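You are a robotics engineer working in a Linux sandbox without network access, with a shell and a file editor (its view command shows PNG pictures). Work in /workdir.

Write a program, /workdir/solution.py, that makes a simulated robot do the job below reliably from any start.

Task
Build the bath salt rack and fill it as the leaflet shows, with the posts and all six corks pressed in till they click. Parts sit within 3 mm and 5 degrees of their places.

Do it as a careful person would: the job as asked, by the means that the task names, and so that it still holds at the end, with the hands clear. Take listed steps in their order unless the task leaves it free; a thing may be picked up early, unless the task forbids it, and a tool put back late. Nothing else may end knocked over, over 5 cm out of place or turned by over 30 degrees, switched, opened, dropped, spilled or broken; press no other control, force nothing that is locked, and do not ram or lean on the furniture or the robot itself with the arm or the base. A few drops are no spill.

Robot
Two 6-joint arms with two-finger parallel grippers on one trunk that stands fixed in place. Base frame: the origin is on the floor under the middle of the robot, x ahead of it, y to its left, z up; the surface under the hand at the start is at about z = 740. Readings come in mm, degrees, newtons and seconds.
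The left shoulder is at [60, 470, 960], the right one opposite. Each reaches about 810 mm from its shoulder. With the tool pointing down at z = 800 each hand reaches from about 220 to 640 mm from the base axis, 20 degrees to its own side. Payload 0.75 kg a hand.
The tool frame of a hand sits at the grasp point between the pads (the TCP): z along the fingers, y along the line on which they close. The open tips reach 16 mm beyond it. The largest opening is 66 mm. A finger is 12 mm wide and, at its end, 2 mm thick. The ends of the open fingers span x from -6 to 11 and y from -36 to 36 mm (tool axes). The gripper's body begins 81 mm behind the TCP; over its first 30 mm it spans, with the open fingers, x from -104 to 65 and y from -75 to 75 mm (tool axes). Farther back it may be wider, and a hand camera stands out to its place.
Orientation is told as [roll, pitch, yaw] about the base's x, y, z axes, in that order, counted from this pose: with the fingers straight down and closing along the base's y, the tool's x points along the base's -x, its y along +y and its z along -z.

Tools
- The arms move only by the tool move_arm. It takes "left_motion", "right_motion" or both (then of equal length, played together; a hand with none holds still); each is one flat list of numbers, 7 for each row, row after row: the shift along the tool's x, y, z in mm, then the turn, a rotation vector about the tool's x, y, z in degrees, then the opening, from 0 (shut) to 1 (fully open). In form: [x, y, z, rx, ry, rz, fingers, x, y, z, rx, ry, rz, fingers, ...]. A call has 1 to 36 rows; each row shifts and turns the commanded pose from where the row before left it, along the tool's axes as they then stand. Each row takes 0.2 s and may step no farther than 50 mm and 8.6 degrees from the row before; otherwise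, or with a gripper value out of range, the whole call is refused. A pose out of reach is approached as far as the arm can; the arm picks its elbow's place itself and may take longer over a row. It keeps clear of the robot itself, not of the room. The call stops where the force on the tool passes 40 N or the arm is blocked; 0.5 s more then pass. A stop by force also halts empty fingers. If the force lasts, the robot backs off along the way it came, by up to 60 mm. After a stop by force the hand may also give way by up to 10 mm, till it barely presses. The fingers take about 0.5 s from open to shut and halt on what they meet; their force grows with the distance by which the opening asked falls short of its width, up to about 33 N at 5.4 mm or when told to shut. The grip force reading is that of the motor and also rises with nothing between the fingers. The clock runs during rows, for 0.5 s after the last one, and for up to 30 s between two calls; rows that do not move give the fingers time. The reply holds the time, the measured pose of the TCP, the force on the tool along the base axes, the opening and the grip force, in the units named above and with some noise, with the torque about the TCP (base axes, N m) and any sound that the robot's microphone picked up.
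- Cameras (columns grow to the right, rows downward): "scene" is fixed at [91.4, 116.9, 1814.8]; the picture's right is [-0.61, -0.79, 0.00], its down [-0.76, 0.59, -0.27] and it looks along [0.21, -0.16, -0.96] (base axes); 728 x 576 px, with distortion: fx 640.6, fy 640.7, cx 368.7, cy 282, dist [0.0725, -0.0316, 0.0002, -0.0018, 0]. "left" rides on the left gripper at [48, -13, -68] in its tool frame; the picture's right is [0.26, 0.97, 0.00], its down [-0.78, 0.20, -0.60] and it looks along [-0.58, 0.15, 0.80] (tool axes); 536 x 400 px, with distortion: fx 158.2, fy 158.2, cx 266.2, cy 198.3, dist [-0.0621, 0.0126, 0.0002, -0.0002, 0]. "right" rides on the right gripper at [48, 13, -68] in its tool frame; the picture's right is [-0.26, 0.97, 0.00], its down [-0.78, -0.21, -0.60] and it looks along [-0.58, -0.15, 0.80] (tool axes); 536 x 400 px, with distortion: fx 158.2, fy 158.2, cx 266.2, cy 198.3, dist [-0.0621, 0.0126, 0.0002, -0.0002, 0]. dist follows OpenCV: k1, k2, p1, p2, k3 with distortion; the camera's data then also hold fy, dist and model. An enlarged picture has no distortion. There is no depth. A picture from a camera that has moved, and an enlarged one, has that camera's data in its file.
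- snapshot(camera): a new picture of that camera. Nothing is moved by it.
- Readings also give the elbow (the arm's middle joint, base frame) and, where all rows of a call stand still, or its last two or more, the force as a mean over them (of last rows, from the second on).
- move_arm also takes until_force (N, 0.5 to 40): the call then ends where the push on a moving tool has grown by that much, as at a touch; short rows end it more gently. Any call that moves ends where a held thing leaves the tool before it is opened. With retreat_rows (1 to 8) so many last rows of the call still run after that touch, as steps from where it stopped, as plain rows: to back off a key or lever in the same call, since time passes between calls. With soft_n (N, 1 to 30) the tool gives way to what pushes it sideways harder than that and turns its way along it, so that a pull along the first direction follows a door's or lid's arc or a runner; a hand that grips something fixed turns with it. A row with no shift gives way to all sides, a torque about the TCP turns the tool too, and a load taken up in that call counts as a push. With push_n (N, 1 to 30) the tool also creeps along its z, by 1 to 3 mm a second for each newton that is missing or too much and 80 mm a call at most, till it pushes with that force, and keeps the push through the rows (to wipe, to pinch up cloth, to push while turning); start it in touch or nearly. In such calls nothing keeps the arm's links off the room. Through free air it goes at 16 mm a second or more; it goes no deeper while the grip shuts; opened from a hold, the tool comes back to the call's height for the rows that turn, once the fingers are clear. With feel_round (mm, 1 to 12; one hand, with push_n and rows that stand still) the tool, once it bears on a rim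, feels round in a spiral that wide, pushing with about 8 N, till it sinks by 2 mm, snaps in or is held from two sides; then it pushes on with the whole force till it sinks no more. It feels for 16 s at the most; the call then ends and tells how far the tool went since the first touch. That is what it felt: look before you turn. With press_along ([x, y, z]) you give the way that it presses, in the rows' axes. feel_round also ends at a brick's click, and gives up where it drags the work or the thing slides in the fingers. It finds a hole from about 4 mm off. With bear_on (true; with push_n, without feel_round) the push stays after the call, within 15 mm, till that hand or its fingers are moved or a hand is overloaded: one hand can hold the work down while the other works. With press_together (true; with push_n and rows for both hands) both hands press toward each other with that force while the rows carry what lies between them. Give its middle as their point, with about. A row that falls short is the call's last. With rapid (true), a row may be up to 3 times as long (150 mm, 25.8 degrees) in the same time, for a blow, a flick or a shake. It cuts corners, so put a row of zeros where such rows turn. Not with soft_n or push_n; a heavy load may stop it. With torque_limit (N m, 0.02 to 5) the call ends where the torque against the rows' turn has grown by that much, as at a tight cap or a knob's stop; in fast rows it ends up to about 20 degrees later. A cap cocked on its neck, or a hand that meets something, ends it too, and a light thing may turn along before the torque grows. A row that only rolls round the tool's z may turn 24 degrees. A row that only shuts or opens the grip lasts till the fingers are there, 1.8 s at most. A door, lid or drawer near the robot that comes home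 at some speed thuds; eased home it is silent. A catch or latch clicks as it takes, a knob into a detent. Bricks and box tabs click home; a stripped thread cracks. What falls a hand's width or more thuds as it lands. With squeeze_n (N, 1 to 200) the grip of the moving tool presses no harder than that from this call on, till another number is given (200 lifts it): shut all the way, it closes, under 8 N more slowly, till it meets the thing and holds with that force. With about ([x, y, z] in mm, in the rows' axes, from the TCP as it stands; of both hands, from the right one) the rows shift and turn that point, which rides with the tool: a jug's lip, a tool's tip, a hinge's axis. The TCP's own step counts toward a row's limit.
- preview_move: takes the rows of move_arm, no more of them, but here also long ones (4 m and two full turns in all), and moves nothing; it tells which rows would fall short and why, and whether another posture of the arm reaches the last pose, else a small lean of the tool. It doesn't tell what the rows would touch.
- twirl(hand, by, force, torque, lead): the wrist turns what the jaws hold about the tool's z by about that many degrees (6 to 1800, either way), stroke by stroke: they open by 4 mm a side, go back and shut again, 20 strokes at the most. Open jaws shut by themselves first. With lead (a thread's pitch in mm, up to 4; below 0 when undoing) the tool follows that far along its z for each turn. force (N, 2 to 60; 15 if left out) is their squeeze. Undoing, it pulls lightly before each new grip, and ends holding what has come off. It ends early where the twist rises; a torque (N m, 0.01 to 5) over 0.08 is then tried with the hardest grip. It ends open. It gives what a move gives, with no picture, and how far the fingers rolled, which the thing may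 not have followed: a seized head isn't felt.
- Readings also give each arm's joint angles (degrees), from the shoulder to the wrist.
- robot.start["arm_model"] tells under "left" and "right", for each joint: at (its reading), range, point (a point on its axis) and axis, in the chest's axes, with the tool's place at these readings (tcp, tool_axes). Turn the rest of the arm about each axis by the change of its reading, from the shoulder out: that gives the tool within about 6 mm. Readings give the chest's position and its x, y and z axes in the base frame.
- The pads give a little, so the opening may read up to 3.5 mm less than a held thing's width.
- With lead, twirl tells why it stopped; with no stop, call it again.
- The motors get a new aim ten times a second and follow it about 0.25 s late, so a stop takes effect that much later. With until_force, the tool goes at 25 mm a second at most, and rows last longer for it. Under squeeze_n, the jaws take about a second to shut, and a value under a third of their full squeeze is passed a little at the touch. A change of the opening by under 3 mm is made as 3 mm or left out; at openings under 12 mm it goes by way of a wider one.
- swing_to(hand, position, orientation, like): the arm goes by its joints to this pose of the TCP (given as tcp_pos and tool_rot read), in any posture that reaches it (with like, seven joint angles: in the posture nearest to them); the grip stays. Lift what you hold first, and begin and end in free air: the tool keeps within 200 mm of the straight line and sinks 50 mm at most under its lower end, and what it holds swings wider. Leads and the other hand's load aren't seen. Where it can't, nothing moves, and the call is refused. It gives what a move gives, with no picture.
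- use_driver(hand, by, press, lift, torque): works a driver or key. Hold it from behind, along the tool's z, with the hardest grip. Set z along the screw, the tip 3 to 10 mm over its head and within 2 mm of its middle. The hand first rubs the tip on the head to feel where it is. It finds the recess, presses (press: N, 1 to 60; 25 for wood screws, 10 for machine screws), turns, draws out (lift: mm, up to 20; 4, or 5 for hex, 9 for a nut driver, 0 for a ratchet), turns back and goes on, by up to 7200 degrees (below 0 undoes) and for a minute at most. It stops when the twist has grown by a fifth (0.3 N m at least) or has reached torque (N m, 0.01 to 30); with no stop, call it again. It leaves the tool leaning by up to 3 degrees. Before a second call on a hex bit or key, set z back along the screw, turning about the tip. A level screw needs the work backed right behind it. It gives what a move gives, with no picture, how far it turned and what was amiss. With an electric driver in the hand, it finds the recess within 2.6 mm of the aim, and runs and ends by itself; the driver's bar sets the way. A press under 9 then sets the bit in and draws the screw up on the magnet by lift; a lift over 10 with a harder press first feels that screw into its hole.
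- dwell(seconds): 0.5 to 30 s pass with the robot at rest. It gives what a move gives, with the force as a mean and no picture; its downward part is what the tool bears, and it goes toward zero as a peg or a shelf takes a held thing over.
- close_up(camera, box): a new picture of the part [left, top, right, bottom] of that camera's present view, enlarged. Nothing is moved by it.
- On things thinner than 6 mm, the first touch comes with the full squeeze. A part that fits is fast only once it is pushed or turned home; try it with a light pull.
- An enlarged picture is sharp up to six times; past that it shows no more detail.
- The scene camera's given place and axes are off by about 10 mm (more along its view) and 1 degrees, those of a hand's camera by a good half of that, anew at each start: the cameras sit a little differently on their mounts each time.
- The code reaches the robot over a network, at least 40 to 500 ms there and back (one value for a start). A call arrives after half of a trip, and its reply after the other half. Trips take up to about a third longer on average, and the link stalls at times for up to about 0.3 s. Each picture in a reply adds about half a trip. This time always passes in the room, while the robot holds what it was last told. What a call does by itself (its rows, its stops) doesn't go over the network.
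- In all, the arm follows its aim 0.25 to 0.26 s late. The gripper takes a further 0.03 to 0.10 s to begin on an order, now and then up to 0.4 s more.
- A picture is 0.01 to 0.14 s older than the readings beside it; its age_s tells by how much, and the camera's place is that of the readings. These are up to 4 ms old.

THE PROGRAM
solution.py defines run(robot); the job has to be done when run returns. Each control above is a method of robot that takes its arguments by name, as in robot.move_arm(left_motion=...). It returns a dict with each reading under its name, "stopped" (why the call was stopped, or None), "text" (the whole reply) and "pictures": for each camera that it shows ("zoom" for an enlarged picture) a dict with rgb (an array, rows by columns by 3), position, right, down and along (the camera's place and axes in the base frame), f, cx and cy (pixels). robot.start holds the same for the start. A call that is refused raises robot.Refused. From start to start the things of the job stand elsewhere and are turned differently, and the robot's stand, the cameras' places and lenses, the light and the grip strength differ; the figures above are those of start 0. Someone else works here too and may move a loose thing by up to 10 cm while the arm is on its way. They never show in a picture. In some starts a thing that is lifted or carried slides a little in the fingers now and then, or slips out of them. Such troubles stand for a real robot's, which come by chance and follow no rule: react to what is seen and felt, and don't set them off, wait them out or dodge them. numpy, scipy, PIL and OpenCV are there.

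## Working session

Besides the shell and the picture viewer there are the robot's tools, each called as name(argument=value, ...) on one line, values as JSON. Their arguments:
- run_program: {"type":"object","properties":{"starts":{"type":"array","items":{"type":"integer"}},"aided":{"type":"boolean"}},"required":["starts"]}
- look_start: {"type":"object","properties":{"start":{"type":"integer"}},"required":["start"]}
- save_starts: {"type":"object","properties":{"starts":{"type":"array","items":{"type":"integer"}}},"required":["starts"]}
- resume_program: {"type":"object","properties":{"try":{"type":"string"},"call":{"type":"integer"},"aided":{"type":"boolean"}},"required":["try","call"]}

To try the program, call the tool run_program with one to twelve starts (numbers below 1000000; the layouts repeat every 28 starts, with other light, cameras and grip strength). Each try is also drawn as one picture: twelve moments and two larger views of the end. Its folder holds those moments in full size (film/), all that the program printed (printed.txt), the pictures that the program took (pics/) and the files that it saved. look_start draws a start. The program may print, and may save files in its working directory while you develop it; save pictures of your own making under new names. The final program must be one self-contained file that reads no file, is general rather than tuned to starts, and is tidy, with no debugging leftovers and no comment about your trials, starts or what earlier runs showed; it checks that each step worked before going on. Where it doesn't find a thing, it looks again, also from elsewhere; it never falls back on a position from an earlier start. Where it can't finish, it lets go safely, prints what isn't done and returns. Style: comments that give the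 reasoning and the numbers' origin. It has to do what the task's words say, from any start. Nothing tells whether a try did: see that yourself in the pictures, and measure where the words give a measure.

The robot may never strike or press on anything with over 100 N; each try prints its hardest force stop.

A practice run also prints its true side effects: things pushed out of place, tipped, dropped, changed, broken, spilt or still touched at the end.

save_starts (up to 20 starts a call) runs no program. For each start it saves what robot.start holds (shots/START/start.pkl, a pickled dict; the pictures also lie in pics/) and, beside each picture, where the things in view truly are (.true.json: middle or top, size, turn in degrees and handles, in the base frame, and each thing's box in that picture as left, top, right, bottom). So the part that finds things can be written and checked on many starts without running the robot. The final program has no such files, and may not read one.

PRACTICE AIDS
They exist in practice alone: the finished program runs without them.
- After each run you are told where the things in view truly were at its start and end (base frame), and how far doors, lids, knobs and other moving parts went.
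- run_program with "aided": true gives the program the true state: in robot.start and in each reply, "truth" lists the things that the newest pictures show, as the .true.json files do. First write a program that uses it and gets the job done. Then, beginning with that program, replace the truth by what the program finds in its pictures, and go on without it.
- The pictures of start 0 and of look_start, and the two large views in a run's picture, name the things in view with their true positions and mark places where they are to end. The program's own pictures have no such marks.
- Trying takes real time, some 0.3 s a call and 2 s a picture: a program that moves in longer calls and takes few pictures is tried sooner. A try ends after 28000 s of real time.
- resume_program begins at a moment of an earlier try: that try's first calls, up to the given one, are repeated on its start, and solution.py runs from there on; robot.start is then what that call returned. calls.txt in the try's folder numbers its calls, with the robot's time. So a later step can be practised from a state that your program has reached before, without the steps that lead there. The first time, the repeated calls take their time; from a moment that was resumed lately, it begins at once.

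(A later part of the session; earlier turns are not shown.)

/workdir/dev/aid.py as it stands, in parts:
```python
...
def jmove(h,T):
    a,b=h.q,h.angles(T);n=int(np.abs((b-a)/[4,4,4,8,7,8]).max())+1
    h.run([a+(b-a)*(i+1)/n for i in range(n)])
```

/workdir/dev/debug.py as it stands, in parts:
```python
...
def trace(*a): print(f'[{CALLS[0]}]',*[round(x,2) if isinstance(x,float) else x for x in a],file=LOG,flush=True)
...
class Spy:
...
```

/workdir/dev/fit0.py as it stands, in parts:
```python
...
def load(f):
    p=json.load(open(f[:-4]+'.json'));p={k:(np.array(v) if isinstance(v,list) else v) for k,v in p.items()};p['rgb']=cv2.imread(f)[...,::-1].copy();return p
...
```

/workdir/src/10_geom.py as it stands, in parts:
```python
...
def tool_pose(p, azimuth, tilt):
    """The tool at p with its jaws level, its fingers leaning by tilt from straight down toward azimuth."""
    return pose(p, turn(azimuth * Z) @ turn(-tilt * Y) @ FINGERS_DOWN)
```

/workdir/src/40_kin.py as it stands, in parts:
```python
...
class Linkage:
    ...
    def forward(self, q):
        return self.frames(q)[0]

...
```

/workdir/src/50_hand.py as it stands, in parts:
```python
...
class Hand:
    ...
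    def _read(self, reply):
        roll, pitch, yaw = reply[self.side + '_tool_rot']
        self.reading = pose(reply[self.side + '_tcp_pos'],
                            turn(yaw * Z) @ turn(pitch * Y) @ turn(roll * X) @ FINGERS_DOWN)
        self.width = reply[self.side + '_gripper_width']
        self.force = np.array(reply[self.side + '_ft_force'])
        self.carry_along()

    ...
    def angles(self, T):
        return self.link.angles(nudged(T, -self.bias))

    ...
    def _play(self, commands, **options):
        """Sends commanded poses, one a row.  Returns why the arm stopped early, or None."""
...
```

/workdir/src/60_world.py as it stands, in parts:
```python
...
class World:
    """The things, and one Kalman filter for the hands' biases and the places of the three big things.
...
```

```bash
cd /workdir && cat src/50_hand.py src/60_world.py dev/debug.py dev/aid.py mk.sh
```

```text
class Trouble(Exception):
    """A step did not work out; whoever catches this looks again and tries anew."""


class Hand:
    """One arm with its gripper and camera.  Poses are true ones: the readings, put right by the bias."""
    STIFFNESS = np.radians([43, 265, 227, 10.4, 37, 10.4]) * 1000   # N mm a degree, from pressing tests
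    FRICTION = np.array([0.25, 0.7, 0.55, 0.8, 0.3, 0.7])           # degrees by which a joint trails its aim
    MOST_STRETCH = 592.0        # shoulder to wrist; at 606 the elbow is straight

    def __init__(self, robot, side):
        self.robot, self.side = robot, side
        self.sign = 1 if side == 'left' else -1
        self.link = Linkage(robot.start['arm_model'][side], np.array(robot.start['chest position']))
        self.bias = np.zeros(6)
        self.held, self.grip = None, None       # a thing, and its pose in the tool frame
        self.heard = ''
        self._read(robot.start)
        self.command, self.opening = self.reading.copy(), self.width
        self.given_mount = inverse(self.reading) @ Picture(robot.start['pictures'][side]).T
        self.mount = self.given_mount
        self.trail = np.array([self.FRICTION, -self.FRICTION])      # when turning up, and down; learnt as it goes
        self.body = np.concatenate([lattice(part, 16) for part in BODY_PARTS]
                                   + [lattice(CAMERA_BOX, 13) + self.mount[1, 3] * Y])

    def _read(self, reply):
        roll, pitch, yaw = reply[self.side + '_tool_rot']
        self.reading = pose(reply[self.side + '_tcp_pos'],
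                            turn(yaw * Z) @ turn(pitch * Y) @ turn(roll * X) @ FINGERS_DOWN)
        self.width = reply[self.side + '_gripper_width']
        self.force = np.array(reply[self.side + '_ft_force'])
        self.carry_along()

    def carry_along(self):
        if self.held:
            self.held.T = self.T @ self.grip

    @property
    def T(self):
        return nudged(self.reading, self.bias)

    @property
    def q(self):
        return self.link.angles(self.reading)

    def angles(self, T):
        return self.link.angles(nudged(T, -self.bias))

    def pose_at(self, q):
        return nudged(self.link.forward(q), self.bias)

    def reaches(self, T, spare=0.0):
        """Whether the arm gets there, clear of its joints' ends, its own base and the straight wrist."""
        stretch = self.link.stretch(nudged(T, -self.bias))
        if not 230 < stretch < self.MOST_STRETCH - spare:
            return False
        q = self.angles(T)
        return bool(np.all(q > self.link.limits[:, 0] + 8) and np.all(q < self.link.limits[:, 1] - 8) and q[4] > 12)

    def _play(self, commands, **options):
        """Sends commanded poses, one a row.  Returns why the arm stopped early, or None."""
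        rows, last = [], self.command
        for T in commands:
            step = inverse(last) @ T
            shift, spin = step[:3, 3], turn_of(step)
            n = int(max(norm(shift) / 48, norm(spin) / 8.3)) + 1
            rows += [[*(turn(-spin * i / n) @ shift / n), *(spin / n), self.opening / FULL_OPENING] for i in range(n)]
            last = T
        self.command = last
        for first in range(0, len(rows), 36):
            flat = [float(v) for row in rows[first:first + 36] for v in row]
            reply = self.robot.move_arm(**{self.side + '_motion': flat}, **options)
            self._read(reply)
            self.heard += ' '.join(line for line in reply['text'].splitlines()
                                   if not line.startswith(('left', 'right', 'chest', 'time', 'stops so')))
            if reply['stopped'] or 'commanded pose is now' in reply['text']:
                self.command = self.reading.copy()
                return reply['stopped'] or 'a row fell short'
        return None

    def run(self, path, free=True):
        """Follows joint angles, one set a row.  Each aim leads its joint by what friction takes away."""
        last, way, aims = self.q, np.zeros(6), []
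        for q in path:
            moves = np.abs(q - last) > 0.02
            way, last = np.where(moves, np.sign(q - last), way), np.where(moves, q, last)
            aims.append(q + np.where(way > 0, self.trail[0], np.where(way < 0, self.trail[1], self.trail.mean(axis=0))))
        # At the end the lead is taken back, so that nothing creeps while a picture is taken.
        rest = path[-1] + self.trail.mean(axis=0)
        stopped = self._play([self.link.forward(q) for q in aims + [aims[-1]] * 3 + [rest]])
        if stopped:
            raise Trouble(f'the {self.side} arm {stopped}')
        if free:
            short = np.clip(path[-1] - self.q, -self.FRICTION, self.FRICTION)
            self.trail += short * np.array([np.where(way > 0, 0.7, 0.2), np.where(way < 0, 0.7, 0.2)]) * (way != 0)

    def line_to(self, T, speed=40.0):
        """The joint angles of a straight way there, at that many mm a second."""
        start = self.T
        step = difference(T, start)
        n = int(max(norm(step[:3]), 3 * norm(step[3:])) / (0.2 * speed)) + 1
        return [self.angles(nudged(start, step * (i + 1) / n)) for i in range(n)]

    def glide(self, T, speed=40.0, free=True):
        self.run(self.line_to(T, speed), free)

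    def settle(self, T, point=(0, 0, 0), within=0.5, speed=40.0):
        """Glides to T and corrects until the point (tool frame) is that near its aim, or thrice that in height."""
        for _ in range(6):
            self.glide(T, speed)
            miss = apply(T, point) - apply(self.T, point)
            trace('    settle', miss, difference(T, self.T)[3:])
            if norm(miss * (1, 1, 1 / 3)) < within:
                break

    def press(self, force, point, T=None, rows=5):
        """Bears with a force (N) at a point of the tool, by aiming each joint off by its share of the load."""
        q = self.q if T is None else self.angles(T)
        J = self.link.jacobian(q, apply(self.link.forward(q), point))
        torque = J[:3].T @ force
        aim = q + self.trail.mean(axis=0) + torque / self.STIFFNESS
        aim += np.clip(torque / self.STIFFNESS / 0.3, -1, 1) * (self.trail[0] - self.trail[1]) / 2
        now = self.link.angles(self.command)
        return self._play([self.link.forward(now + (aim - now) * min(1, (i + 1) / rows)) for i in range(rows + 1)])

    def relax(self):
        """Takes all load off the joints where they stand."""
        self._play([self.link.forward(self.q + self.trail.mean(axis=0))] * 2)

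    def open_to(self, opening):
        self.opening = float(np.clip(opening, 0, FULL_OPENING))
        self._play([self.command] * 4)

    def cloud(self, width):
        """Points on the fingers, and on the rest of the gripper."""
        return np.concatenate([finger_points(FINGER_CLOUD, width, side) for side in (1, -1)]), self.body

    def picture(self, around=None, margin=1.5):
        """A new picture; enlarged, if points are given, so that it just holds them."""
        if around is None:
            data = self.robot.snapshot(camera=self.side)['pictures'][self.side]
        else:
            whole = Picture(self.robot.start['pictures'][self.side])
            whole.T = self.T @ self.mount
            pixels = np.clip(whole.project(around), 0, whole.size)
            low, high = pixels.min(axis=0), pixels.max(axis=0)
            half = whole.size / 2 * np.clip(np.max((high - low + 12) / whole.size), 1 / 5, 1)
            middle = np.clip((low + high) / 2, half, whole.size - half)
            box = [int(v) for v in np.r_[middle - half, middle + half]]
            data = self.robot.close_up(camera=self.side, box=box)['pictures']['zoom']
        picture = Picture(data)
        self.reading = picture.T @ inverse(self.given_mount)
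        self.carry_along()
        picture.T = self.T @ self.mount
        picture.blind = finger_mask(picture, self.T, self.width, margin)
        return picture

    def calibrate_camera(self):
        """The camera sits up to 12 mm off its given place.  Its view of the open fingers tells where."""
        tips = np.concatenate([finger_points([(0, 0, 24), (16, 14, -20), (-18, 0, -25)], self.width, s) for s in (1, -1)])
        pictures = [self.picture(), self.picture(apply(self.T, tips))]
        for picture in pictures:
            picture.T, picture.blind = self.given_mount, 0 * picture.blind
        spread = np.diag([4.5, 4.5, 4.5, 0.35, 0.35, 0.35])
        fit = max((Fit(pictures, [finger_outline(self.width)], [], self.given_mount[:3, 3], spread) for _ in range(5)),
                  key=lambda fit: fit.match)
        trace('mount', self.side, fit.match, fit.spread @ fit.state)
        if fit.match > 0.65:
            self.mount = inverse(fit.move) @ self.given_mount
        return fit.match > 0.65


# ----------------------------------------------------------------------------------------------
# What is known of the table.
# ----------------------------------------------------------------------------------------------
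def flat_pose(x, y, yaw, z=TABLE_Z):
    return pose((x, y, z), turn(yaw * Z))


class World:
    """The things, and one Kalman filter for the hands' biases and the places of the three big things.

    The big things lie flat on the table, so every sight of one also tells the camera's tilt and height.
    """

    def __init__(self, robot):
        self.hands = [Hand(robot, 'left'), Hand(robot, 'right')]
        self.left, self.right = self.hands
        self.things = []
        # The task gives the hands' errors as some millimetres and 2 to 6 degrees.
        self.covariance = np.diag(np.r_[[4, 4, 5, 2.5, 2.5, 2.5] * 2, np.zeros(9)] ** 2)
        self.last_look = {hand: hand.reading for hand in self.hands}

    def all(self, kind):
        return [thing for thing in self.things if thing.kind == kind]

    def the(self, kind):
        return next(iter(self.all(kind)), None)

    def family(self, base):
        return [thing for thing in self.things if thing is base or thing.on is base]

    def besides(self, things):
        return [thing for thing in self.things if thing not in things]

    def _slots(self, thing):
        return 12 + 3 * ON_TABLE.index(thing.kind) + np.arange(3)

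    def put(self, base, T):
        move = T @ inverse(base.T)
        for thing in self.family(base):
            thing.T = move @ thing.T

    def unsettle(self, base, mm, degrees):
        """Notes that a big thing may have been shifted and turned by about so much."""
        slots = self._slots(base)
        self.covariance[slots, slots] += np.array([mm, mm, degrees]) ** 2

    def locate(self, hand, pictures, base, least=0.5):
        """Fits a big thing, with all that sits on it, and shares the surprise between it and the hand."""
        own = 6 * self.hands.index(hand) + np.arange(6)
        travel = difference(hand.reading, self.last_look[hand])
        self.last_look[hand] = hand.reading
        # The bias drifts with the posture: by about 2 mm and half a degree across the table.
        drift = 0.15 + min(1.0, norm(travel[:3]) / 150 + norm(travel[3:]) / 40)
        self.covariance[own, own] += (drift * np.array([2, 2, 2, 0.6, 0.6, 0.5])) ** 2
        pivot, slots = hand.T[:3, 3], self._slots(base)
        A = np.zeros((6, len(self.covariance)))
        A[:, own] = -np.eye(6)
        A[:, slots] = np.c_[np.eye(6)[:, :2], np.r_[np.radians(np.cross(Z, pivot - base.T[:3, 3])), Z]]
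        S = A @ self.covariance @ A.T
        family, before, best = self.family(base), base.T, None
        for widen in (1, 1.5, 2.5, 2.5):
            fit = Fit(pictures, family, self.besides(family), pivot, widen * np.linalg.cholesky(S))
            self.put(base, before)
            if fit.count > 40 and (best is None or fit.match > best.match + 0.03):
                best = fit
            if best and best.match > 0.7:
                break
        trace('  locate', hand.side, base.name, best and (round(best.match, 2), int(best.count), best.spread @ best.state))
        if best is None or best.match < least:
            show(pictures[-1], family, self.besides(family), 'lost')
            return False
        gain = self.covariance @ A.T @ np.linalg.inv(S)
        change = gain @ best.spread @ best.state
        self.covariance += gain @ (best.doubt - S) @ gain.T
        for big in self.things:
            if big.kind in ON_TABLE:
                dx, dy, dyaw = change[self._slots(big)]
                self.put(big, flat_pose(big.T[0, 3] + dx, big.T[1, 3] + dy, heading(big.T[:, 0]) + dyaw))
        other = self.hands[1 - self.hands.index(hand)]
        other.bias = other.bias + change[(own + 6) % 12]
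        # The camera is placed so that it sees the thing exactly as fitted.
        correction = base.T @ inverse(best.move @ before)
        hand.bias = difference(correction @ hand.T, hand.reading)
        hand.carry_along()
        for picture in pictures:
            picture.T = correction @ picture.T
        show(pictures[-1], family, self.besides(family), base.kind)
        return True

    def refine(self, pictures, thing, spread, pivot=None, tries=3):
        """Fits one small thing; spread is in its own axes.  It keeps the best fit's pose."""
        R, before, best = thing.T[:3, :3], thing.T, None
        spread = np.kron(np.eye(2), R) @ (np.diag(spread) if np.ndim(spread) == 1 else spread)
        pivot = thing.middle if pivot is None else pivot
        for _ in range(tries):
            fit = Fit(pictures, [thing], self.besides([thing]), pivot, spread)
            thing.T = before
            if best is None or fit.match > best.match:
                best = fit
        thing.T = best.move @ before
        trace('  refine', thing.name, round(best.match, 2), int(best.count), best.spread @ best.state, np.sqrt(np.diag(best.doubt)))
        show(pictures[-1], [thing], self.besides([thing]), thing.kind)
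        return best


import os,pickle
np.set_printoptions(suppress=True,linewidth=220,precision=1)
LOG=open('log.txt','w'); NSHOW=[0]; CALLS=[0]
def trace(*a): print(f'[{CALLS[0]}]',*[round(x,2) if isinstance(x,float) else x for x in a],file=LOG,flush=True)
def show(pic,things,others,tag):
    s=1.5;im=cv2.resize(pic.rgb[...,::-1].astype(np.uint8),None,fx=s,fy=s,interpolation=cv2.INTER_CUBIC)
    e=Edges(pic,things,others) if things else None
    if e and e.count:
        o,st=e.nearest(1.5)
        for p,a,b in zip(e.pixels,o,st):
            cv2.circle(im,tuple(int(v) for v in ((p+.5)*s-.5)*4),4,(0,255,0) if b>.25 and abs(a)<1 else (255,80,0),-1,cv2.LINE_AA,2)
    os.makedirs('v',exist_ok=True);NSHOW[0]+=1
    cv2.imwrite(f'v/{CALLS[0]:04d}_{NSHOW[0]%100:02d}_{tag.replace(" ","")}.jpg',im,[cv2.IMWRITE_JPEG_QUALITY,85])
class Spy:
    def __init__(s,r): s.r=r;s.start=r.start;s.Refused=r.Refused;s.truth=r.start.get('truth')
    def __getattr__(s,n):
        def f(**k):
            CALLS[0]+=1;x=getattr(s.r,n)(**k)
            if 'truth' in x: s.truth=x['truth']
            t=[l for l in x['text'].splitlines() if not l.startswith(('left','right','chest','time','stops so','taken')) and 'times; it has' not in l]
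            if t: trace('      ROBOT:',' | '.join(t))
            return x
        return f
def from_truth(W,tr):
    kinds={'salt rack foot':'foot','rack rail':'rail','salt tube':'tube','rack post':'post','tube cork':'cork'}
    T=[]
    for t in tr:
        k=kinds.get(t['name'])
        if k and not t['tilt']: T.append(Thing(k,flat_pose(*t['centre'][:2],t['yaw']+90,t['foot_top_z'][0])))
    cb=Thing('cork board',[w for w in T if w.kind=='rail'][0].T@pose(-np.array(RAIL_ON_BOARD)));cb.T[2,3]=740
    u=[w for w in T if w.kind=='tube'];tb=Thing('tube board',pose(np.r_[np.mean([w.T[:2,3] for w in u],0),740],u[0].T[:3,:3]))
    for w in T:
        if w.kind=='tube': w.on=tb
        elif w.T[2,3]>745: w.on=cb
    W.things=T+[cb,tb]
    for k in ON_TABLE: W.unsettle(W.the(k),1,.5)
def tru(robot,name): return [(t['centre'],t['yaw'],t['tilt']) for t in robot.truth if name in t['name']]
def jmove(h,T):
    a,b=h.q,h.angles(T);n=int(np.abs((b-a)/[4,4,4,8,7,8]).max())+1
    h.run([a+(b-a)*(i+1)/n for i in range(n)])
#!/bin/bash
# mk.sh EXPERIMENT : library + debugging + experiment -> solution.py
cat src/[1-8]*.py dev/debug.py dev/aid.py exp/$1.py > solution.py; python3 -m py_compile solution.py
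```

```bash
cd /workdir && cat exp/e5.py && ls runs/009_start24 runs/009_start24/v && cut -c1-220 runs/009_start24/log.txt | head -150
```

```text
def run(robot):
    robot=Spy(robot);W=World(robot);from_truth(W,robot.truth);R,L=W.right,W.left
    foot,cb=W.the('foot'),W.the('cork board')
    jmove(L,tool_pose([250,550,1050],0,0))
    jmove(R,tool_pose([cb.T[0,3]-30,cb.T[1,3]+150,1020],15,0))
    R.calibrate_camera()
    p=R.picture();W.locate(R,[p],cb);W.locate(R,[p],foot);trace(R.bias)
    # drag the foot
    def grip_pose(F,z): 
        T=tool_pose(apply(F,(0,-72,z)),heading(F[:,0]),15);return T@pose((-PAD_X,0,-TIP_Z))
    R.opening=30
    jmove(R,grip_pose(foot.T,90));W.locate(R,[R.picture()],foot);trace(R.bias)
    R.settle(grip_pose(foot.T,35),(PAD_X,0,TIP_Z),1);W.locate(R,[R.picture()],foot);trace(R.bias)
    R.settle(grip_pose(foot.T,15),(PAD_X,0,TIP_Z),1);W.locate(R,[R.picture()],foot);trace(R.bias)
    R.open_to(0);trace('width',R.width,R.force)
    goal=flat_pose(cb.T[0,3]-70,foot.T[1,3]+15,0)
    R.glide(grip_pose(goal,15),free=False);trace(difference(grip_pose(goal,15),R.T),R.width,R.force)
    R.relax();R.open_to(28);R.glide(shifted(R.T,(0,0,60)))
    W.put(foot,goal);W.unsettle(foot,5,3);W.locate(R,[R.picture()],foot);trace(R.bias,goal[:3,3],foot.T[:3,3],tru(robot,'foot'))
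    for k,(post,py,tilt,az0,az1) in enumerate(zip(sorted(W.all('post'),key=lambda p:p.T[0,3]),(120,-120),(50,20),(90,60),(45,10))):
        G=lambda P,az,up=0: tool_pose(apply(P,(0,0,52+up)),az,tilt)@pose((-PAD_X,0,-6))
        R.opening=40
        jmove(R,shifted(R.T,(0,0,120)));jmove(R,G(post.T,az0,140));jmove(R,G(post.T,az0,55));p=R.picture();W.locate(R,[p],cb);trace(R.bias)
        W.refine([p],post,[1,1,.3,1,1,0])
        R.settle(G(post.T,az0),within=.8);p=R.picture();W.locate(R,[p],cb);trace(R.bias)
        R.open_to(0);trace('width',R.width,R.force)
        R.held,R.grip,post.on=post,inverse(R.T)@post.T,None
        R.glide(shifted(R.T,(0,0,30)),free=False);R.glide(shifted(R.T,(0,0,90)),100)
        def aim(up):
            T=tool_pose((0,0,0),az1,tilt);T[:3,:3]=turn_between(T[:3,:3]@R.grip[:3,2],Z)@T[:3,:3]
            return shifted(T,foot.at(0,py,19.5+up)-apply(T,R.grip[:3,3]))
        jmove(R,aim(100));jmove(R,aim(25))
        for up in (12,3,3):
            p=R.picture();W.locate(R,[p],foot);trace(R.bias)
            z=R.picture(np.array([post.at(x,y,z) for x in(-15,15) for y in(-15,15) for z in(-20,70)]));W.locate(R,[z],foot)
            W.refine([z],post,[2,2,2,3,3,0]);R.grip=inverse(R.T)@post.T
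            trace('tip',apply(inverse(foot.T),post.T[:3,3]),post.axis*57.3,tru(robot,'post'),tru(robot,'foot'))
            R.settle(aim(up),R.grip[:3,3],.4)
        R.glide(aim(-5),15,free=False);trace('in',apply(inverse(foot.T),post.T[:3,3]),post.axis*57.3,R.force,tru(robot,'post'))
        z=R.picture(np.array([post.at(x,y,z) for x in(-15,15) for y in(-15,15) for z in(-20,70)]))
        for f in (4,8,12,16,20,25,30):
            q0=R.q;R.press(-f*Z,R.grip[:3,3]);trace('press',f,apply(inverse(foot.T),post.T[:3,3]),post.axis*57.3,R.force,R.q-q0,R.width)
            if 'click' in R.heard: break
        R.heard='';R.relax();z=R.picture(np.array([post.at(x,y,z) for x in(-15,15) for y in(-15,15) for z in(-20,70)]))
        trace(tru(robot,'post'),tru(robot,'foot'))
        R.held=None;post.on=foot;R.open_to(40);R.glide(shifted(R.T,(0,0,60)));W.unsettle(foot,2,1)
    jmove(R,shifted(R.T,(0,0,100)))
runs/009_start24:
calls.txt
film
film.png
log.txt
pics
printed.txt
solution.py
v

runs/009_start24/v:
0005_01_corkboard.jpg
0005_02_foot.jpg
0007_03_foot.jpg
0009_04_foot.jpg
0011_05_foot.jpg
0017_06_foot.jpg
0021_07_lost.jpg
0021_08_post.jpg
0025_09_lost.jpg
0031_10_foot.jpg
0032_11_foot.jpg
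0032_12_post.jpg
0037_13_foot.jpg
0038_14_foot.jpg
0038_15_post.jpg
0045_16_foot.jpg
0046_17_foot.jpg
0046_18_post.jpg
0069_19_corkboard.jpg
0069_20_post.jpg
0076_21_corkboard.jpg
0082_22_foot.jpg
0083_23_foot.jpg
0083_24_post.jpg
0090_25_foot.jpg
0091_26_foot.jpg
0091_27_post.jpg
0098_28_foot.jpg
0099_29_foot.jpg
0099_30_post.jpg
[4] mount right 0.92 [ 8.6 -2.2 -0.1  0.4  0.4 -1. ]
[5]   locate right cork board (0.77, 887, array([-0.6,  3.5,  2.1,  2.4, -1.8,  0.7]))
[5]   locate right foot (0.77, 119, array([-0.9, -1.2,  0.3,  0.1, -0. ,  0.4]))
[5] [ 1.3 -2.6 -2.3 -2.4  1.8 -0.9]
[7]   locate right foot (1.0, 424, array([-0.8,  4. ,  0.4, -0.2,  0.3, -0.2]))
[7] [ 2.1 -6.5 -2.7 -2.3  1.5 -0.7]
[8]     settle [-0.   0.3 -1.6] [-0.  -0.2  0.1]
[9]   locate right foot (0.99, 296, array([-0.1,  0.4, -0.2,  0. ,  0.1, -0.1]))
[9] [ 2.1 -6.9 -2.5 -2.3  1.4 -0.7]
[10]     settle [ 0.6  0.8 -0.9] [-0.  -0.1  0. ]
[11]   locate right foot (0.96, 197, array([-0.2, -0.2,  0.1, -0. , -0.1, -0. ]))
[11] [ 2.4 -6.6 -2.7 -2.3  1.4 -0.6]
[12] width 10.2 [-6.7 -6.  -0.2]
[13] [-10.3   8.5  -0.7   0.1   0.8   1.7] 10.2 [-0.4 -2.5 -0.6]
[17]   locate right foot (1.0, 403, array([10.7, -9.4, -0.4,  0.2,  0.3, -2.2]))
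[17] [ 1.  -5.7 -2.3 -2.5  1.2 -0.5] [450.2 -45.2 740. ] [462.4 -53.3 740. ] [([465.0, -56.0, 750.0], -92.0, 0)]
[21]   locate right cork board (0.31, 919, array([ 0.5, -3.2, -7.1, -1.4, -0.7, -0.6]))
[21] [ 1.  -5.7 -2.3 -2.5  1.2 -0.5]
[21]   refine post 0.29 98 [ 1.8 -0.   0.  -0.1 -0.7 -0. ] [0.2 0.7 0.3 0.9 0.6 0. ]
[22]     settle [-0.9 -1.  -0.5] [ 0.1 -0.1  0.3]
[23]     settle [ 0.6 -1.7 -0.4] [-0.4 -0.  -0.6]
[24]     settle [-0.2 -0.7 -0.4] [ 0.2 -0.2  0.1]
[25]   locate right cork board (0.43, 706, array([-0.8, -2.5, -6.8, -3.9, -0.8, -1.8]))
[25] [ 1.  -5.7 -2.3 -2.5  1.2 -0.5]
[26] width 10.9 [ 0.1  0.1 -0.5]
[31]   locate right foot (0.85, 85, array([-4. , -0.9,  4.7, -0.4,  0.5,  0.1]))
[31] [ 4.2 -4.7 -7.  -2.2  0.7 -0.3]
[32]   locate right foot (0.83, 77, array([-0.1, -0.1,  0.3,  0.1,  0. ,  0.2]))
[32]   refine post 0.29 58 [ 0.9 -1.6 -0.3  1.3  1.4  0. ] [1.2 1.  1.6 1.7 2.1 0. ]
[32] tip [  4.8 119.2  36.4] [ 1.  -0.9 57.3] [([464.0, 54.0, 813.0], -140.0, 1), ([510.0, -445.0, 792.0], -90.0, 0)] [([465.0, -56.0, 750.0], -92.0, 0)]
[33]     settle [-2.5 -0.3 -2.3] [ 0.   0.3 -0. ]
[34]     settle [-1.1  0.7 -0.3] [ 0.3  0.2 -0.3]
[35]     settle [-0.5  0.2  0.3] [-0.   0.2 -0.4]
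[36]     settle [-0.3  0.2 -0.5] [ 0.2  0.2 -0.1]
[37]   locate right foot (0.8, 101, array([-1. ,  0.2, -1.4, -0. ,  0.2,  0. ]))
[37] [ 5.3 -4.8 -5.9 -2.3  0.4 -0.5]
[38]   locate right foot (0.73, 86, array([-0.2,  0.3, -0.2, -0.1,  0.1,  0.1]))
[38]   refine post 0.29 58 [-0.2 -0.1 -0.3 -0.1  0.2 -0. ] [1.4 1.1 1.7 1.8 2.1 0. ]
[38] tip [  0.8 119.   33.2] [-0.3  0.3 57.3] [([460.0, 55.0, 810.0], -140.0, 1), ([510.0, -445.0, 792.0], -90.0, 0)] [([465.0, -56.0, 750.0], -92.0, 0)]
[39]     settle [-1.1 -1.7 -2.7] [-0.   0.3 -0.7]
[40]     settle [-1.9 -0.9 -2.6] [-0.1  0.4 -0.1]
[41]     settle [-1.8 -0.1 -2.3] [-0.1  0.2 -0. ]
[42]     settle [-1.4 -0.1 -2.3] [ 0.2  0.4 -0.4]
[43]     settle [-0.8 -0.4 -2.1] [-0.1  0.4 -0.1]
[44]     settle [-1.9 -0.7 -2.2] [ 0.   0.5 -0.2]
[45]   locate right foot (0.82, 111, array([-0.6, -0.1, -0.6, -0.1,  0.1,  0.1]))
[45] [ 6.  -5.  -5.2 -2.2  0.3 -0.7]
[46]   locate right foot (0.73, 93, array([-0.1,  0.1,  0.2,  0. ,  0. ,  0.1]))
[46]   refine post 0.39 62 [-3.5 -3.2 -3.6 -4.   4.1 -0. ] [0.8 0.6 1.4 1.4 1.8 0. ]
[46] tip [ -4.8 114.4  21.3] [ 3.6  3.9 57.1] [([461.0, 56.0, 802.0], -141.0, 3), ([510.0, -445.0, 792.0], -90.0, 0)] [([465.0, -55.0, 750.0], -92.0, 0)]
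[47]     settle [4.4 1.5 6. ] [ 0.6 -1.  -0.2]
[48]     settle [0.4 3.9 5.1] [ 0.7 -0.5 -0.1]
[49]     settle [ 4.9 -1.4  3.5] [ 0.5 -0.2 -0.5]
[50]     settle [ 1.4 -0.   2.1] [ 0.1 -0.1 -0. ]
[51]     settle [-0.1  0.5  2. ] [-0.1 -0.2 -0.1]
[52]     settle [ 2.2 -0.4  2. ] [ 0.4 -0.  -0.2]
[53] in [  1.1 119.4  15.8] [ 0.2  0.1 57.3] [ 0.2 -1.3  2.2] [([467.0, 60.0, 802.0], -143.0, 4), ([510.0, -445.0, 792.0], -90.0, 0)]
[55] press 4 [ -1.  118.7  15.9] [ 1.3 -0.1 57.3] [-0.2 -1.   9.2] [-0.1 -0.2 -0.2  5.5 -0.5 -4.5] 9.9
[56] press 8 [ -2.7 117.6  15.6] [ 2.8 -0.7 57.2] [-0.1 -1.4 13.1] [-0.2 -0.2  0.1  4.  -0.7 -2.6] 9.5
[57] press 12 [ -4.4 116.3  14. ] [ 4.1 -1.1 57.1] [-0.6 -1.6 14.2] [-0.3 -0.1  0.2  2.5 -0.9 -1.5] 9.5
[58] press 16 [ -9.  113.2   8.3] [ 5.5 -0.5 57. ] [-2.4 -3.5 18.3] [-0.2  0.   0.5  5.  -1.  -4.7] 9.2
[59]       ROBOT: stopped in row 6 (right hand): the held thing left the tool; the commanded pose is now the measured one
[59] press 20 [ -9.3  94.7 -16.5] [ 8.   1.2 56.7] [-0.4 -2.4  2.2] [-1.1  1.2  1.5  4.  -0.5 -3.2] 0.0
[60]       ROBOT: heard: thud
[60] press 25 [-19.4  86.4 -35.5] [10.2  2.  56.4] [ 0.8  0.1 16.7] [-0.1  0.9  1.5 -3.5 -0.9  4.5] 0.0
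[61] press 30 [-20.1  84.  -35.6] [10.8  1.8 56.2] [ 3.2 -0.2 27.6] [-0.4 -0.3  0.6 -1.  -0.8  1.2] 0.0
[63] [([221.0, 56.0, 54.0], 100.0, 90), ([510.0, -445.0, 792.0], -90.0, 0)] [([465.0, -55.0, 750.0], -92.0, 0)]
[69]   locate right cork board (0.82, 852, array([ 6.4, -9.6, -3.4, -2.5, -2.3, -1.4]))
[69] [ 0.3  3.9 -1.2  0.3  2.6  0.9]
[69]   refine post 0.74 81 [ 0.  -0.1 -0.1 -0.2 -0.4 -0. ] [0.2 0.2 0.3 0.4 0.5 0. ]
[70]     settle [ 0.4 -2.  -0.7] [-0.3 -0.1  0.4]
[71]     settle [-0.8 -1.1 -0.6] [-0.1  0.1 -0.5]
[72]     settle [ 1.2 -0.4  1.1] [ 0.  -0.3 -0. ]
[73]     settle [-1.  -0.1 -0.3] [-0.2  0.2  0.3]
[74]     settle [ 3.1 -1.8  1.9] [-0.  -0.6  0.1]
[75]     settle [-1.9 -0.3 -1.4] [-0.   0.3 -0.1]
[76]   locate right cork board (0.81, 670, array([-0.7, -0.6, -0. , -0.4, -0. ,  0.1]))
[76] [ 0.9  4.4 -1.2  0.7  2.6  0.9]
[77] width 14.6 [0.2 0.5 0. ]
[82]   locate right foot (1.0, 350, array([-1.7,  6.4,  1.6,  3.1,  1.2,  0.2]))
[82] [ 1.9  1.2 -2.4 -2.4  1.5  0.7]
[83]   locate right foot (0.99, 129, array([ 0.2,  0.2,  0.3,  0. ,  0. , -0. ]))
[83]   refine post 0.82 60 [ 0.3 -1.6  1.6  0.7 -0.7  0.1] [0.4 0.1 0.5 0.1 0.4 0. ]
[83] tip [   7.8 -130.2   48.7] [-3.   1.9 57.2] [([221.0, 56.0, 54.0], 100.0, 90), ([465.0, -185.0, 830.0], -142.0, 3)] [([465.0, -56.0, 750.0], -93.0, 0)]
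[84]     settle [-0.2  0.8  0.2] [ 0.   0.1 -0.2]
[85]     settle [-1.3  1.  -0.5] [0.  0.1 0.5]
[86]     settle [-0.7  0.5 -0.1] [ 0.   0.1 -0.1]
[87]     settle [-1.   0.3 -0.3] [-0.2  0.2  0.5]
[88]     settle [-0.3 -0.3 -0.1] [ 0.   0.  -0.6]
[89]     settle [-1.  -0.4 -0.9] [ 0.1  0.5 -0.4]
[90]   locate right foot (0.96, 401, array([ 1.1, -0.3,  0.4, -0. , -0. , -0.2]))
[90] [ 0.6  1.3 -3.1 -2.4  1.4  0.9]
[91]   locate right foot (1.0, 141, array([ 0.1,  0.1,  0.2,  0. , -0. ,  0. ]))
[91]   refine post 0.79 61 [ 0.2 -0.  -0.2 -0.  -0.  -0. ] [0.4 0.1 0.5 0.1 0.4 0. ]
[91] tip [  -0.4 -119.3   31.5] [-0.3  0.1 57.3] [([221.0, 56.0, 54.0], 100.0, 90), ([459.0, -175.0, 813.0], -141.0, 0)] [([465.0, -56.0, 750.0], -93.0, 0)]
[92]     settle [ 0.8 -0.4 -1. ] [-0.1 -0.1 -0.1]
[93]     settle [-0.2 -0.5  1.1] [-0.  -0.2 -0.2]
[94]     settle [-1.7 -1.1 -3.9] [-0.5  0.3  0.3]
[95]     settle [-0.6  0.2 -0.6] [0.  0.1 0.1]
[96]     settle [0.9 1.  1.4] [0.1 0.  0.2]
[97]     settle [1.7 0.4 1.2] [ 0.1 -0.2 -0.2]
[98]   locate right foot (0.98, 343, array([-0.1, -0.1, -0.3, -0. ,  0.1, -0.1]))
[98] [ 0.6  1.3 -3.2 -2.4  1.4  0.9]
[99]   locate right foot (1.0, 106, array([ 0. ,  0.1,  0. ,  0. , -0. , -0. ]))
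[99]   refine post 0.78 65 [ 0.2 -0.  -1.  -0.1  0.6  0. ] [0.4 0.1 0.6 0.1 0.4 0. ]
[99] tip [  -2.4 -120.3   19.8] [ 0.8  0.1 57.3] [([221.0, 56.0, 54.0], 100.0, 90), ([458.0, -176.0, 803.0], -141.0, 0)] [([465.0, -56.0, 750.0], -93.0, 0)]
[100]     settle [-0.6  0.1 -2. ] [-0. -0.  0.]
[101]     settle [-1.1 -0.1 -0. ] [0.  0.1 0.1]
[102]     settle [ 1.1 -2.1 -0.7] [-0.1  0.  -0.4]
[103]     settle [-1.1  0.1  0.1] [-0.1  0.2  0. ]
[104]     settle [0.5 0.2 0.4] [ 0.1 -0.2 -0.1]
[105]     settle [-1.3 -0.5 -0.2] [-0.2  0.2 -0. ]
[106] in [  -0.8 -120.2   14.9] [ 0.  -0.  57.3] [-0.1 -1.5 -1. ] [([221.0, 56.0, 54.0], 100.0, 90), ([459.0, -176.0, 798.0], -142.0, 0)]
[108] press 4 [  -4.  -120.7   11.6] [ 0.7 -0.2 57.3] [2.9 0.5 2.5] [-0.   0.3  0.1  0.6  0.2  0.6] 14.6
[109] press 8 [  -7.4 -121.8    8. ] [ 1.5 -0.2 57.3] [5.8 3.9 9.4] [0.  0.3 0.1 0.5 0.3 0.7] 14.6
[110]       ROBOT: heard: snap
[110] press 12 [ -10.6 -121.9    6.3] [ 2.5 -0.5 57.2] [ 4.2  2.4 14.4] [-0.1  0.1 -0.1  1.3  0.5  0.2] 14.6
[111] press 16 [ -11.6 -122.1    5.8] [ 2.9 -1.1 57.2] [ 4.6  2.1 17.1] [-0.2  0.  -0.   0.7  0.2  0.8] 14.6
[112] press 20 [ -14.6 -124.2    3.4] [ 4.2 -1.4 57.1] [ 5.8  2.9 18.9] [-0.4  0.2 -0.1  1.6  0.7 -0.2] 14.6
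[113] press 25 [ -21.1 -127.6   -2.7] [ 6.1 -1.3 57. ] [ 7.3  3.4 19.3] [-0.3  0.6  0.   1.9  1.  -0.5] 14.6
[114]       ROBOT: stopped in row 6 (right hand): the held thing left the tool; the commanded pose is now the measured one
[114] press 30 [ -43.7 -135.6  -23.1] [10.1  0.4 56.4] [-1.3 -1.1  4.3] [ 0.5  1.8  1.1  2.3  1.4 -0.7] 0.0
[116] [([221.0, 56.0, 54.0], 100.0, 90), ([450.0, -188.0, 791.0], -156.0, 0)] [([485.0, -73.0, 750.0], -107.0, 0)]
```

View /workdir/start0/pics/000_scene.png

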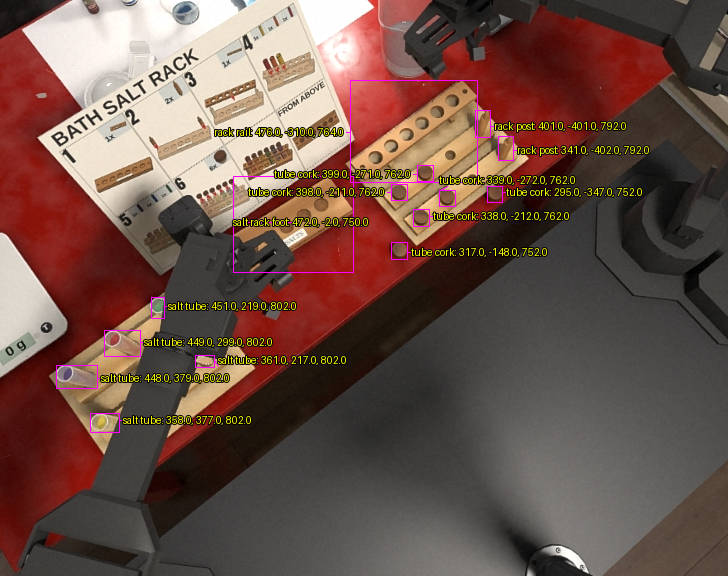

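```bash
cd /workdir && python3 -c "
import pickle
s=pickle.load(open('shots/0/start.pkl','rb'))
for k,v in s.items():
    if k not in('pictures','arm_model','text'): print(k,v)
p=s['pictures']['left'];print({k:v for k,v in p.items() if k!='rgb'})
print(s['arm_model']['left'])
"
cat > exp/e6.py <<'E'
def run(robot):
    robot=Spy(robot);W=World(robot);R,L=W.right,W.left
    np.set_printoptions(precision=2)
    jmove(L,tool_pose([250,550,1050],0,0))
    out=[]
    for T in (tool_pose([380,-20,1000],50,30),tool_pose([380,-330,950],20,0)):
        jmove(R,T);q0=R.angles(T);rec=[]
        def go(d,n=1):
            R._play([R.link.forward(q0+d)]*n);rec.append((d+0*q0,R.q-q0));trace(d,R.q-q0,R.force)
        S=np.array([.5,1,1,1.5,.6,1.5])
        go(-2*S,3)
        for a in np.arange(-1.8,2.01,.2): go(a*S)
        for _ in range(3): robot_reply=robot.dwell(seconds=2);R._read(robot_reply);trace('dwell',R.q-q0)
        for a in np.arange(1.8,-2.01,-.2): go(a*S)
        for _ in range(3): robot_reply=robot.dwell(seconds=2);R._read(robot_reply);trace('dwell',R.q-q0)
        go(0*S)
        for _ in range(3): robot_reply=robot.dwell(seconds=4);R._read(robot_reply);trace('dwell',R.q-q0)
        for a in (2,-2,1,-1,2,0,-2,0): go(a*S,1);go(a*S,1)
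        out.append(rec)
    pickle.dump(out,open('rec.pkl','wb'))
E
./mk.sh e6
```

```text
stopped None
time 0.0
left_tcp_pos [334.5, 112.5, 987.1]
left_tool_rot [0.8, 0.5, -0.2]
left_ft_force [0.4, 0.7, 0.0]
left_ft_torque [-0.03, 0.01, -0.02]
left_gripper_width 66.0
left_gripper_force 0.0
left_joint angles [52.5, 19.5, 0.0, 77.5, -0.1, 84.0, 52.2]
left_elbow [154.8, 346.1, 1223.1]
right_tcp_pos [438.6, -321.8, 1008.9]
right_tool_rot [-0.1, 0.9, 0.2]
right_ft_force [-0.8, 0.2, 0.9]
right_ft_torque [-0.04, -0.05, 0.0]
right_gripper_width 66.0
right_gripper_force 0.1
right_joint angles [21.3, 10.3, 0.0, 86.6, 0.2, 84.0, 21.0]
right_elbow [164.0, -429.1, 1244.8]
chest position [0.0, -0.0, 959.9]
chest axes [[1.0, 0.0, 0.0], [0.0, 1.0, 0.0], [0.0, 0.0, 1.0]]
{'position': array([ 287.7,   99.4, 1054.5]), 'right': array([-0.251 ,  0.9679,  0.0164]), 'down': array([0.7824, 0.1928, 0.5922]), 'along': array([ 0.5699,  0.1615, -0.8056]), 'f': 158.2, 'cx': 266.2, 'cy': 198.3, 'fy': 158.2, 'dist': array([-0.0621,  0.0126,  0.0002, -0.0002,  0.    ]), 'model': 'radial', 'age_s': 0.038}
{'at': [52.53, 19.47, 0.0, 77.46, -0.06, 84.02, 52.25], 'range': [[-175.0, 175.0], [-104.0, 70.0], [0.0, 0.0], [2.0, 178.0], [-175.0, 175.0], [-105.0, 126.0], [-175.0, 175.0]], 'point': [[60.0, 470.0, -48.0], [60.0, 470.0, 0.0], [60.0, 470.0, 0.0], [155.0, 346.1, 263.0], [275.8, 188.5, 238.9], [336.2, 109.7, 226.8], [335.2, 111.1, 122.1]], 'axis': [[0.0, 0.0, -1.0], [0.7937, 0.6084, 0.0], [0.0, 0.0, 0.0], [0.7937, 0.6084, 0.0], [-0.6039, 0.7879, 0.1207], [0.7937, 0.6083, 0.0011], [0.0092, -0.0138, 0.9999]], 'slides': [False, False, False, False, False, False, False], 'tcp': [334.4, 112.5, 27.1], 'tool_axes': [[-1.0, 0.0042, 0.0085], [0.0043, 0.9999, 0.0137], [-0.0084, 0.0137, -0.9999]]}
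```

run_program(starts=[24,3])

```text
start 24: the program ran to its end; ended at 164 s after 137 calls; force stops 0; side effects: none; picture: runs/010_start24/film.png
truly, at the start (base frame, mm): salt rack foot middle [540.0, -60.0, 750.0], turned -90.0 degrees; rack rail middle [587.0, -355.0, 764.0], turned -90.0 degrees; salt tube middle [565.0, 218.0, 802.0], turned -90.0 degrees; salt tube middle [475.0, 138.0, 802.0], turned -90.0 degrees; salt tube middle [475.0, 298.0, 802.0], turned -90.0 degrees; salt tube middle [565.0, 138.0, 802.0], turned -90.0 degrees; salt tube middle [475.0, 218.0, 802.0], turned -90.0 degrees; salt tube middle [565.0, 298.0, 802.0], turned -90.0 degrees; rack post middle [450.0, -445.0, 792.0], turned -90.0 degrees; rack post middle [510.0, -445.0, 792.0], turned -90.0 degrees; tube cork middle [480.0, -253.0, 762.0], turned -120.0 degrees; tube cork middle [406.0, -315.0, 752.0], turned 88.0 degrees; tube cork middle [450.0, -375.0, 762.0], turned -90.0 degrees; tube cork middle [409.0, -197.0, 752.0], turned 146.0 degrees; tube cork middle [510.0, -315.0, 762.0], turned -90.0 degrees; tube cork middle [510.0, -375.0, 762.0], turned -90.0 degrees
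truly, at the end (base frame, mm): salt rack foot middle [540.0, -60.0, 750.0], turned -90.0 degrees; rack rail middle [587.0, -355.0, 764.0], turned -90.0 degrees; salt tube middle [565.0, 218.0, 802.0], turned -90.0 degrees; salt tube middle [475.0, 138.0, 802.0], turned -90.0 degrees; salt tube middle [475.0, 298.0, 802.0], turned -90.0 degrees; salt tube middle [565.0, 138.0, 802.0], turned -90.0 degrees; salt tube middle [475.0, 218.0, 802.0], turned -90.0 degrees; salt tube middle [565.0, 298.0, 802.0], turned -90.0 degrees; rack post middle [450.0, -445.0, 792.0], turned -90.0 degrees; rack post middle [510.0, -445.0, 792.0], turned -90.0 degrees; tube cork middle [480.0, -253.0, 762.0], turned -120.0 degrees; tube cork middle [406.0, -315.0, 752.0], turned 88.0 degrees; tube cork middle [450.0, -375.0, 762.0], turned -90.0 degrees; tube cork middle [409.0, -197.0, 752.0], turned 146.0 degrees; tube cork middle [510.0, -315.0, 762.0], turned -90.0 degrees; tube cork middle [510.0, -375.0, 762.0], turned -90.0 degrees

start 3: the program ran to its end; ended at 196 s after 137 calls; force stops 0; side effects: none; picture: runs/010_start3/film.png
truly, at the start (base frame, mm): salt rack foot middle [376.0, -10.0, 750.0], turned 89.0 degrees; rack rail middle [437.0, -305.0, 764.0], turned -90.0 degrees; salt tube middle [408.0, 277.0, 802.0], turned -87.0 degrees; salt tube middle [322.0, 192.0, 802.0], turned -87.0 degrees; salt tube middle [314.0, 352.0, 802.0], turned -87.0 degrees; salt tube middle [412.0, 197.0, 802.0], turned -87.0 degrees; salt tube middle [318.0, 272.0, 802.0], turned -87.0 degrees; salt tube middle [404.0, 357.0, 802.0], turned -87.0 degrees; rack post middle [300.0, -395.0, 792.0], turned -90.0 degrees; rack post middle [360.0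, -395.0, 792.0], turned -90.0 degrees; tube cork middle [300.0, -205.0, 762.0], turned -90.0 degrees; tube cork middle [242.0, -327.0, 753.0], turned 88.0 degrees; tube cork middle [280.0, -145.0, 752.0], turned 37.0 degrees; tube cork middle [389.0, -253.0, 761.0], turned 1.0 degrees; tube cork middle [256.0, -232.0, 752.0], turned 66.0 degrees; tube cork middle [360.0, -325.0, 762.0], turned -90.0 degrees
truly, at the end (base frame, mm): salt rack foot middle [376.0, -10.0, 750.0], turned 89.0 degrees; rack rail middle [437.0, -305.0, 764.0], turned -90.0 degrees; salt tube middle [408.0, 277.0, 802.0], turned -87.0 degrees; salt tube middle [322.0, 192.0, 802.0], turned -87.0 degrees; salt tube middle [314.0, 352.0, 802.0], turned -87.0 degrees; salt tube middle [412.0, 197.0, 802.0], turned -87.0 degrees; salt tube middle [318.0, 272.0, 802.0], turned -87.0 degrees; salt tube middle [404.0, 357.0, 802.0], turned -87.0 degrees; rack post middle [300.0, -395.0, 792.0], turned -90.0 degrees; rack post middle [360.0, -395.0, 792.0], turned -90.0 degrees; tube cork middle [300.0, -205.0, 762.0], turned -90.0 degrees; tube cork middle [242.0, -327.0, 753.0], turned 88.0 degrees; tube cork middle [280.0, -145.0, 752.0], turned 37.0 degrees; tube cork middle [389.0, -253.0, 761.0], turned 1.0 degrees; tube cork middle [256.0, -232.0, 752.0], turned 66.0 degrees; tube cork middle [360.0, -325.0, 762.0], turned -90.0 degrees
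```

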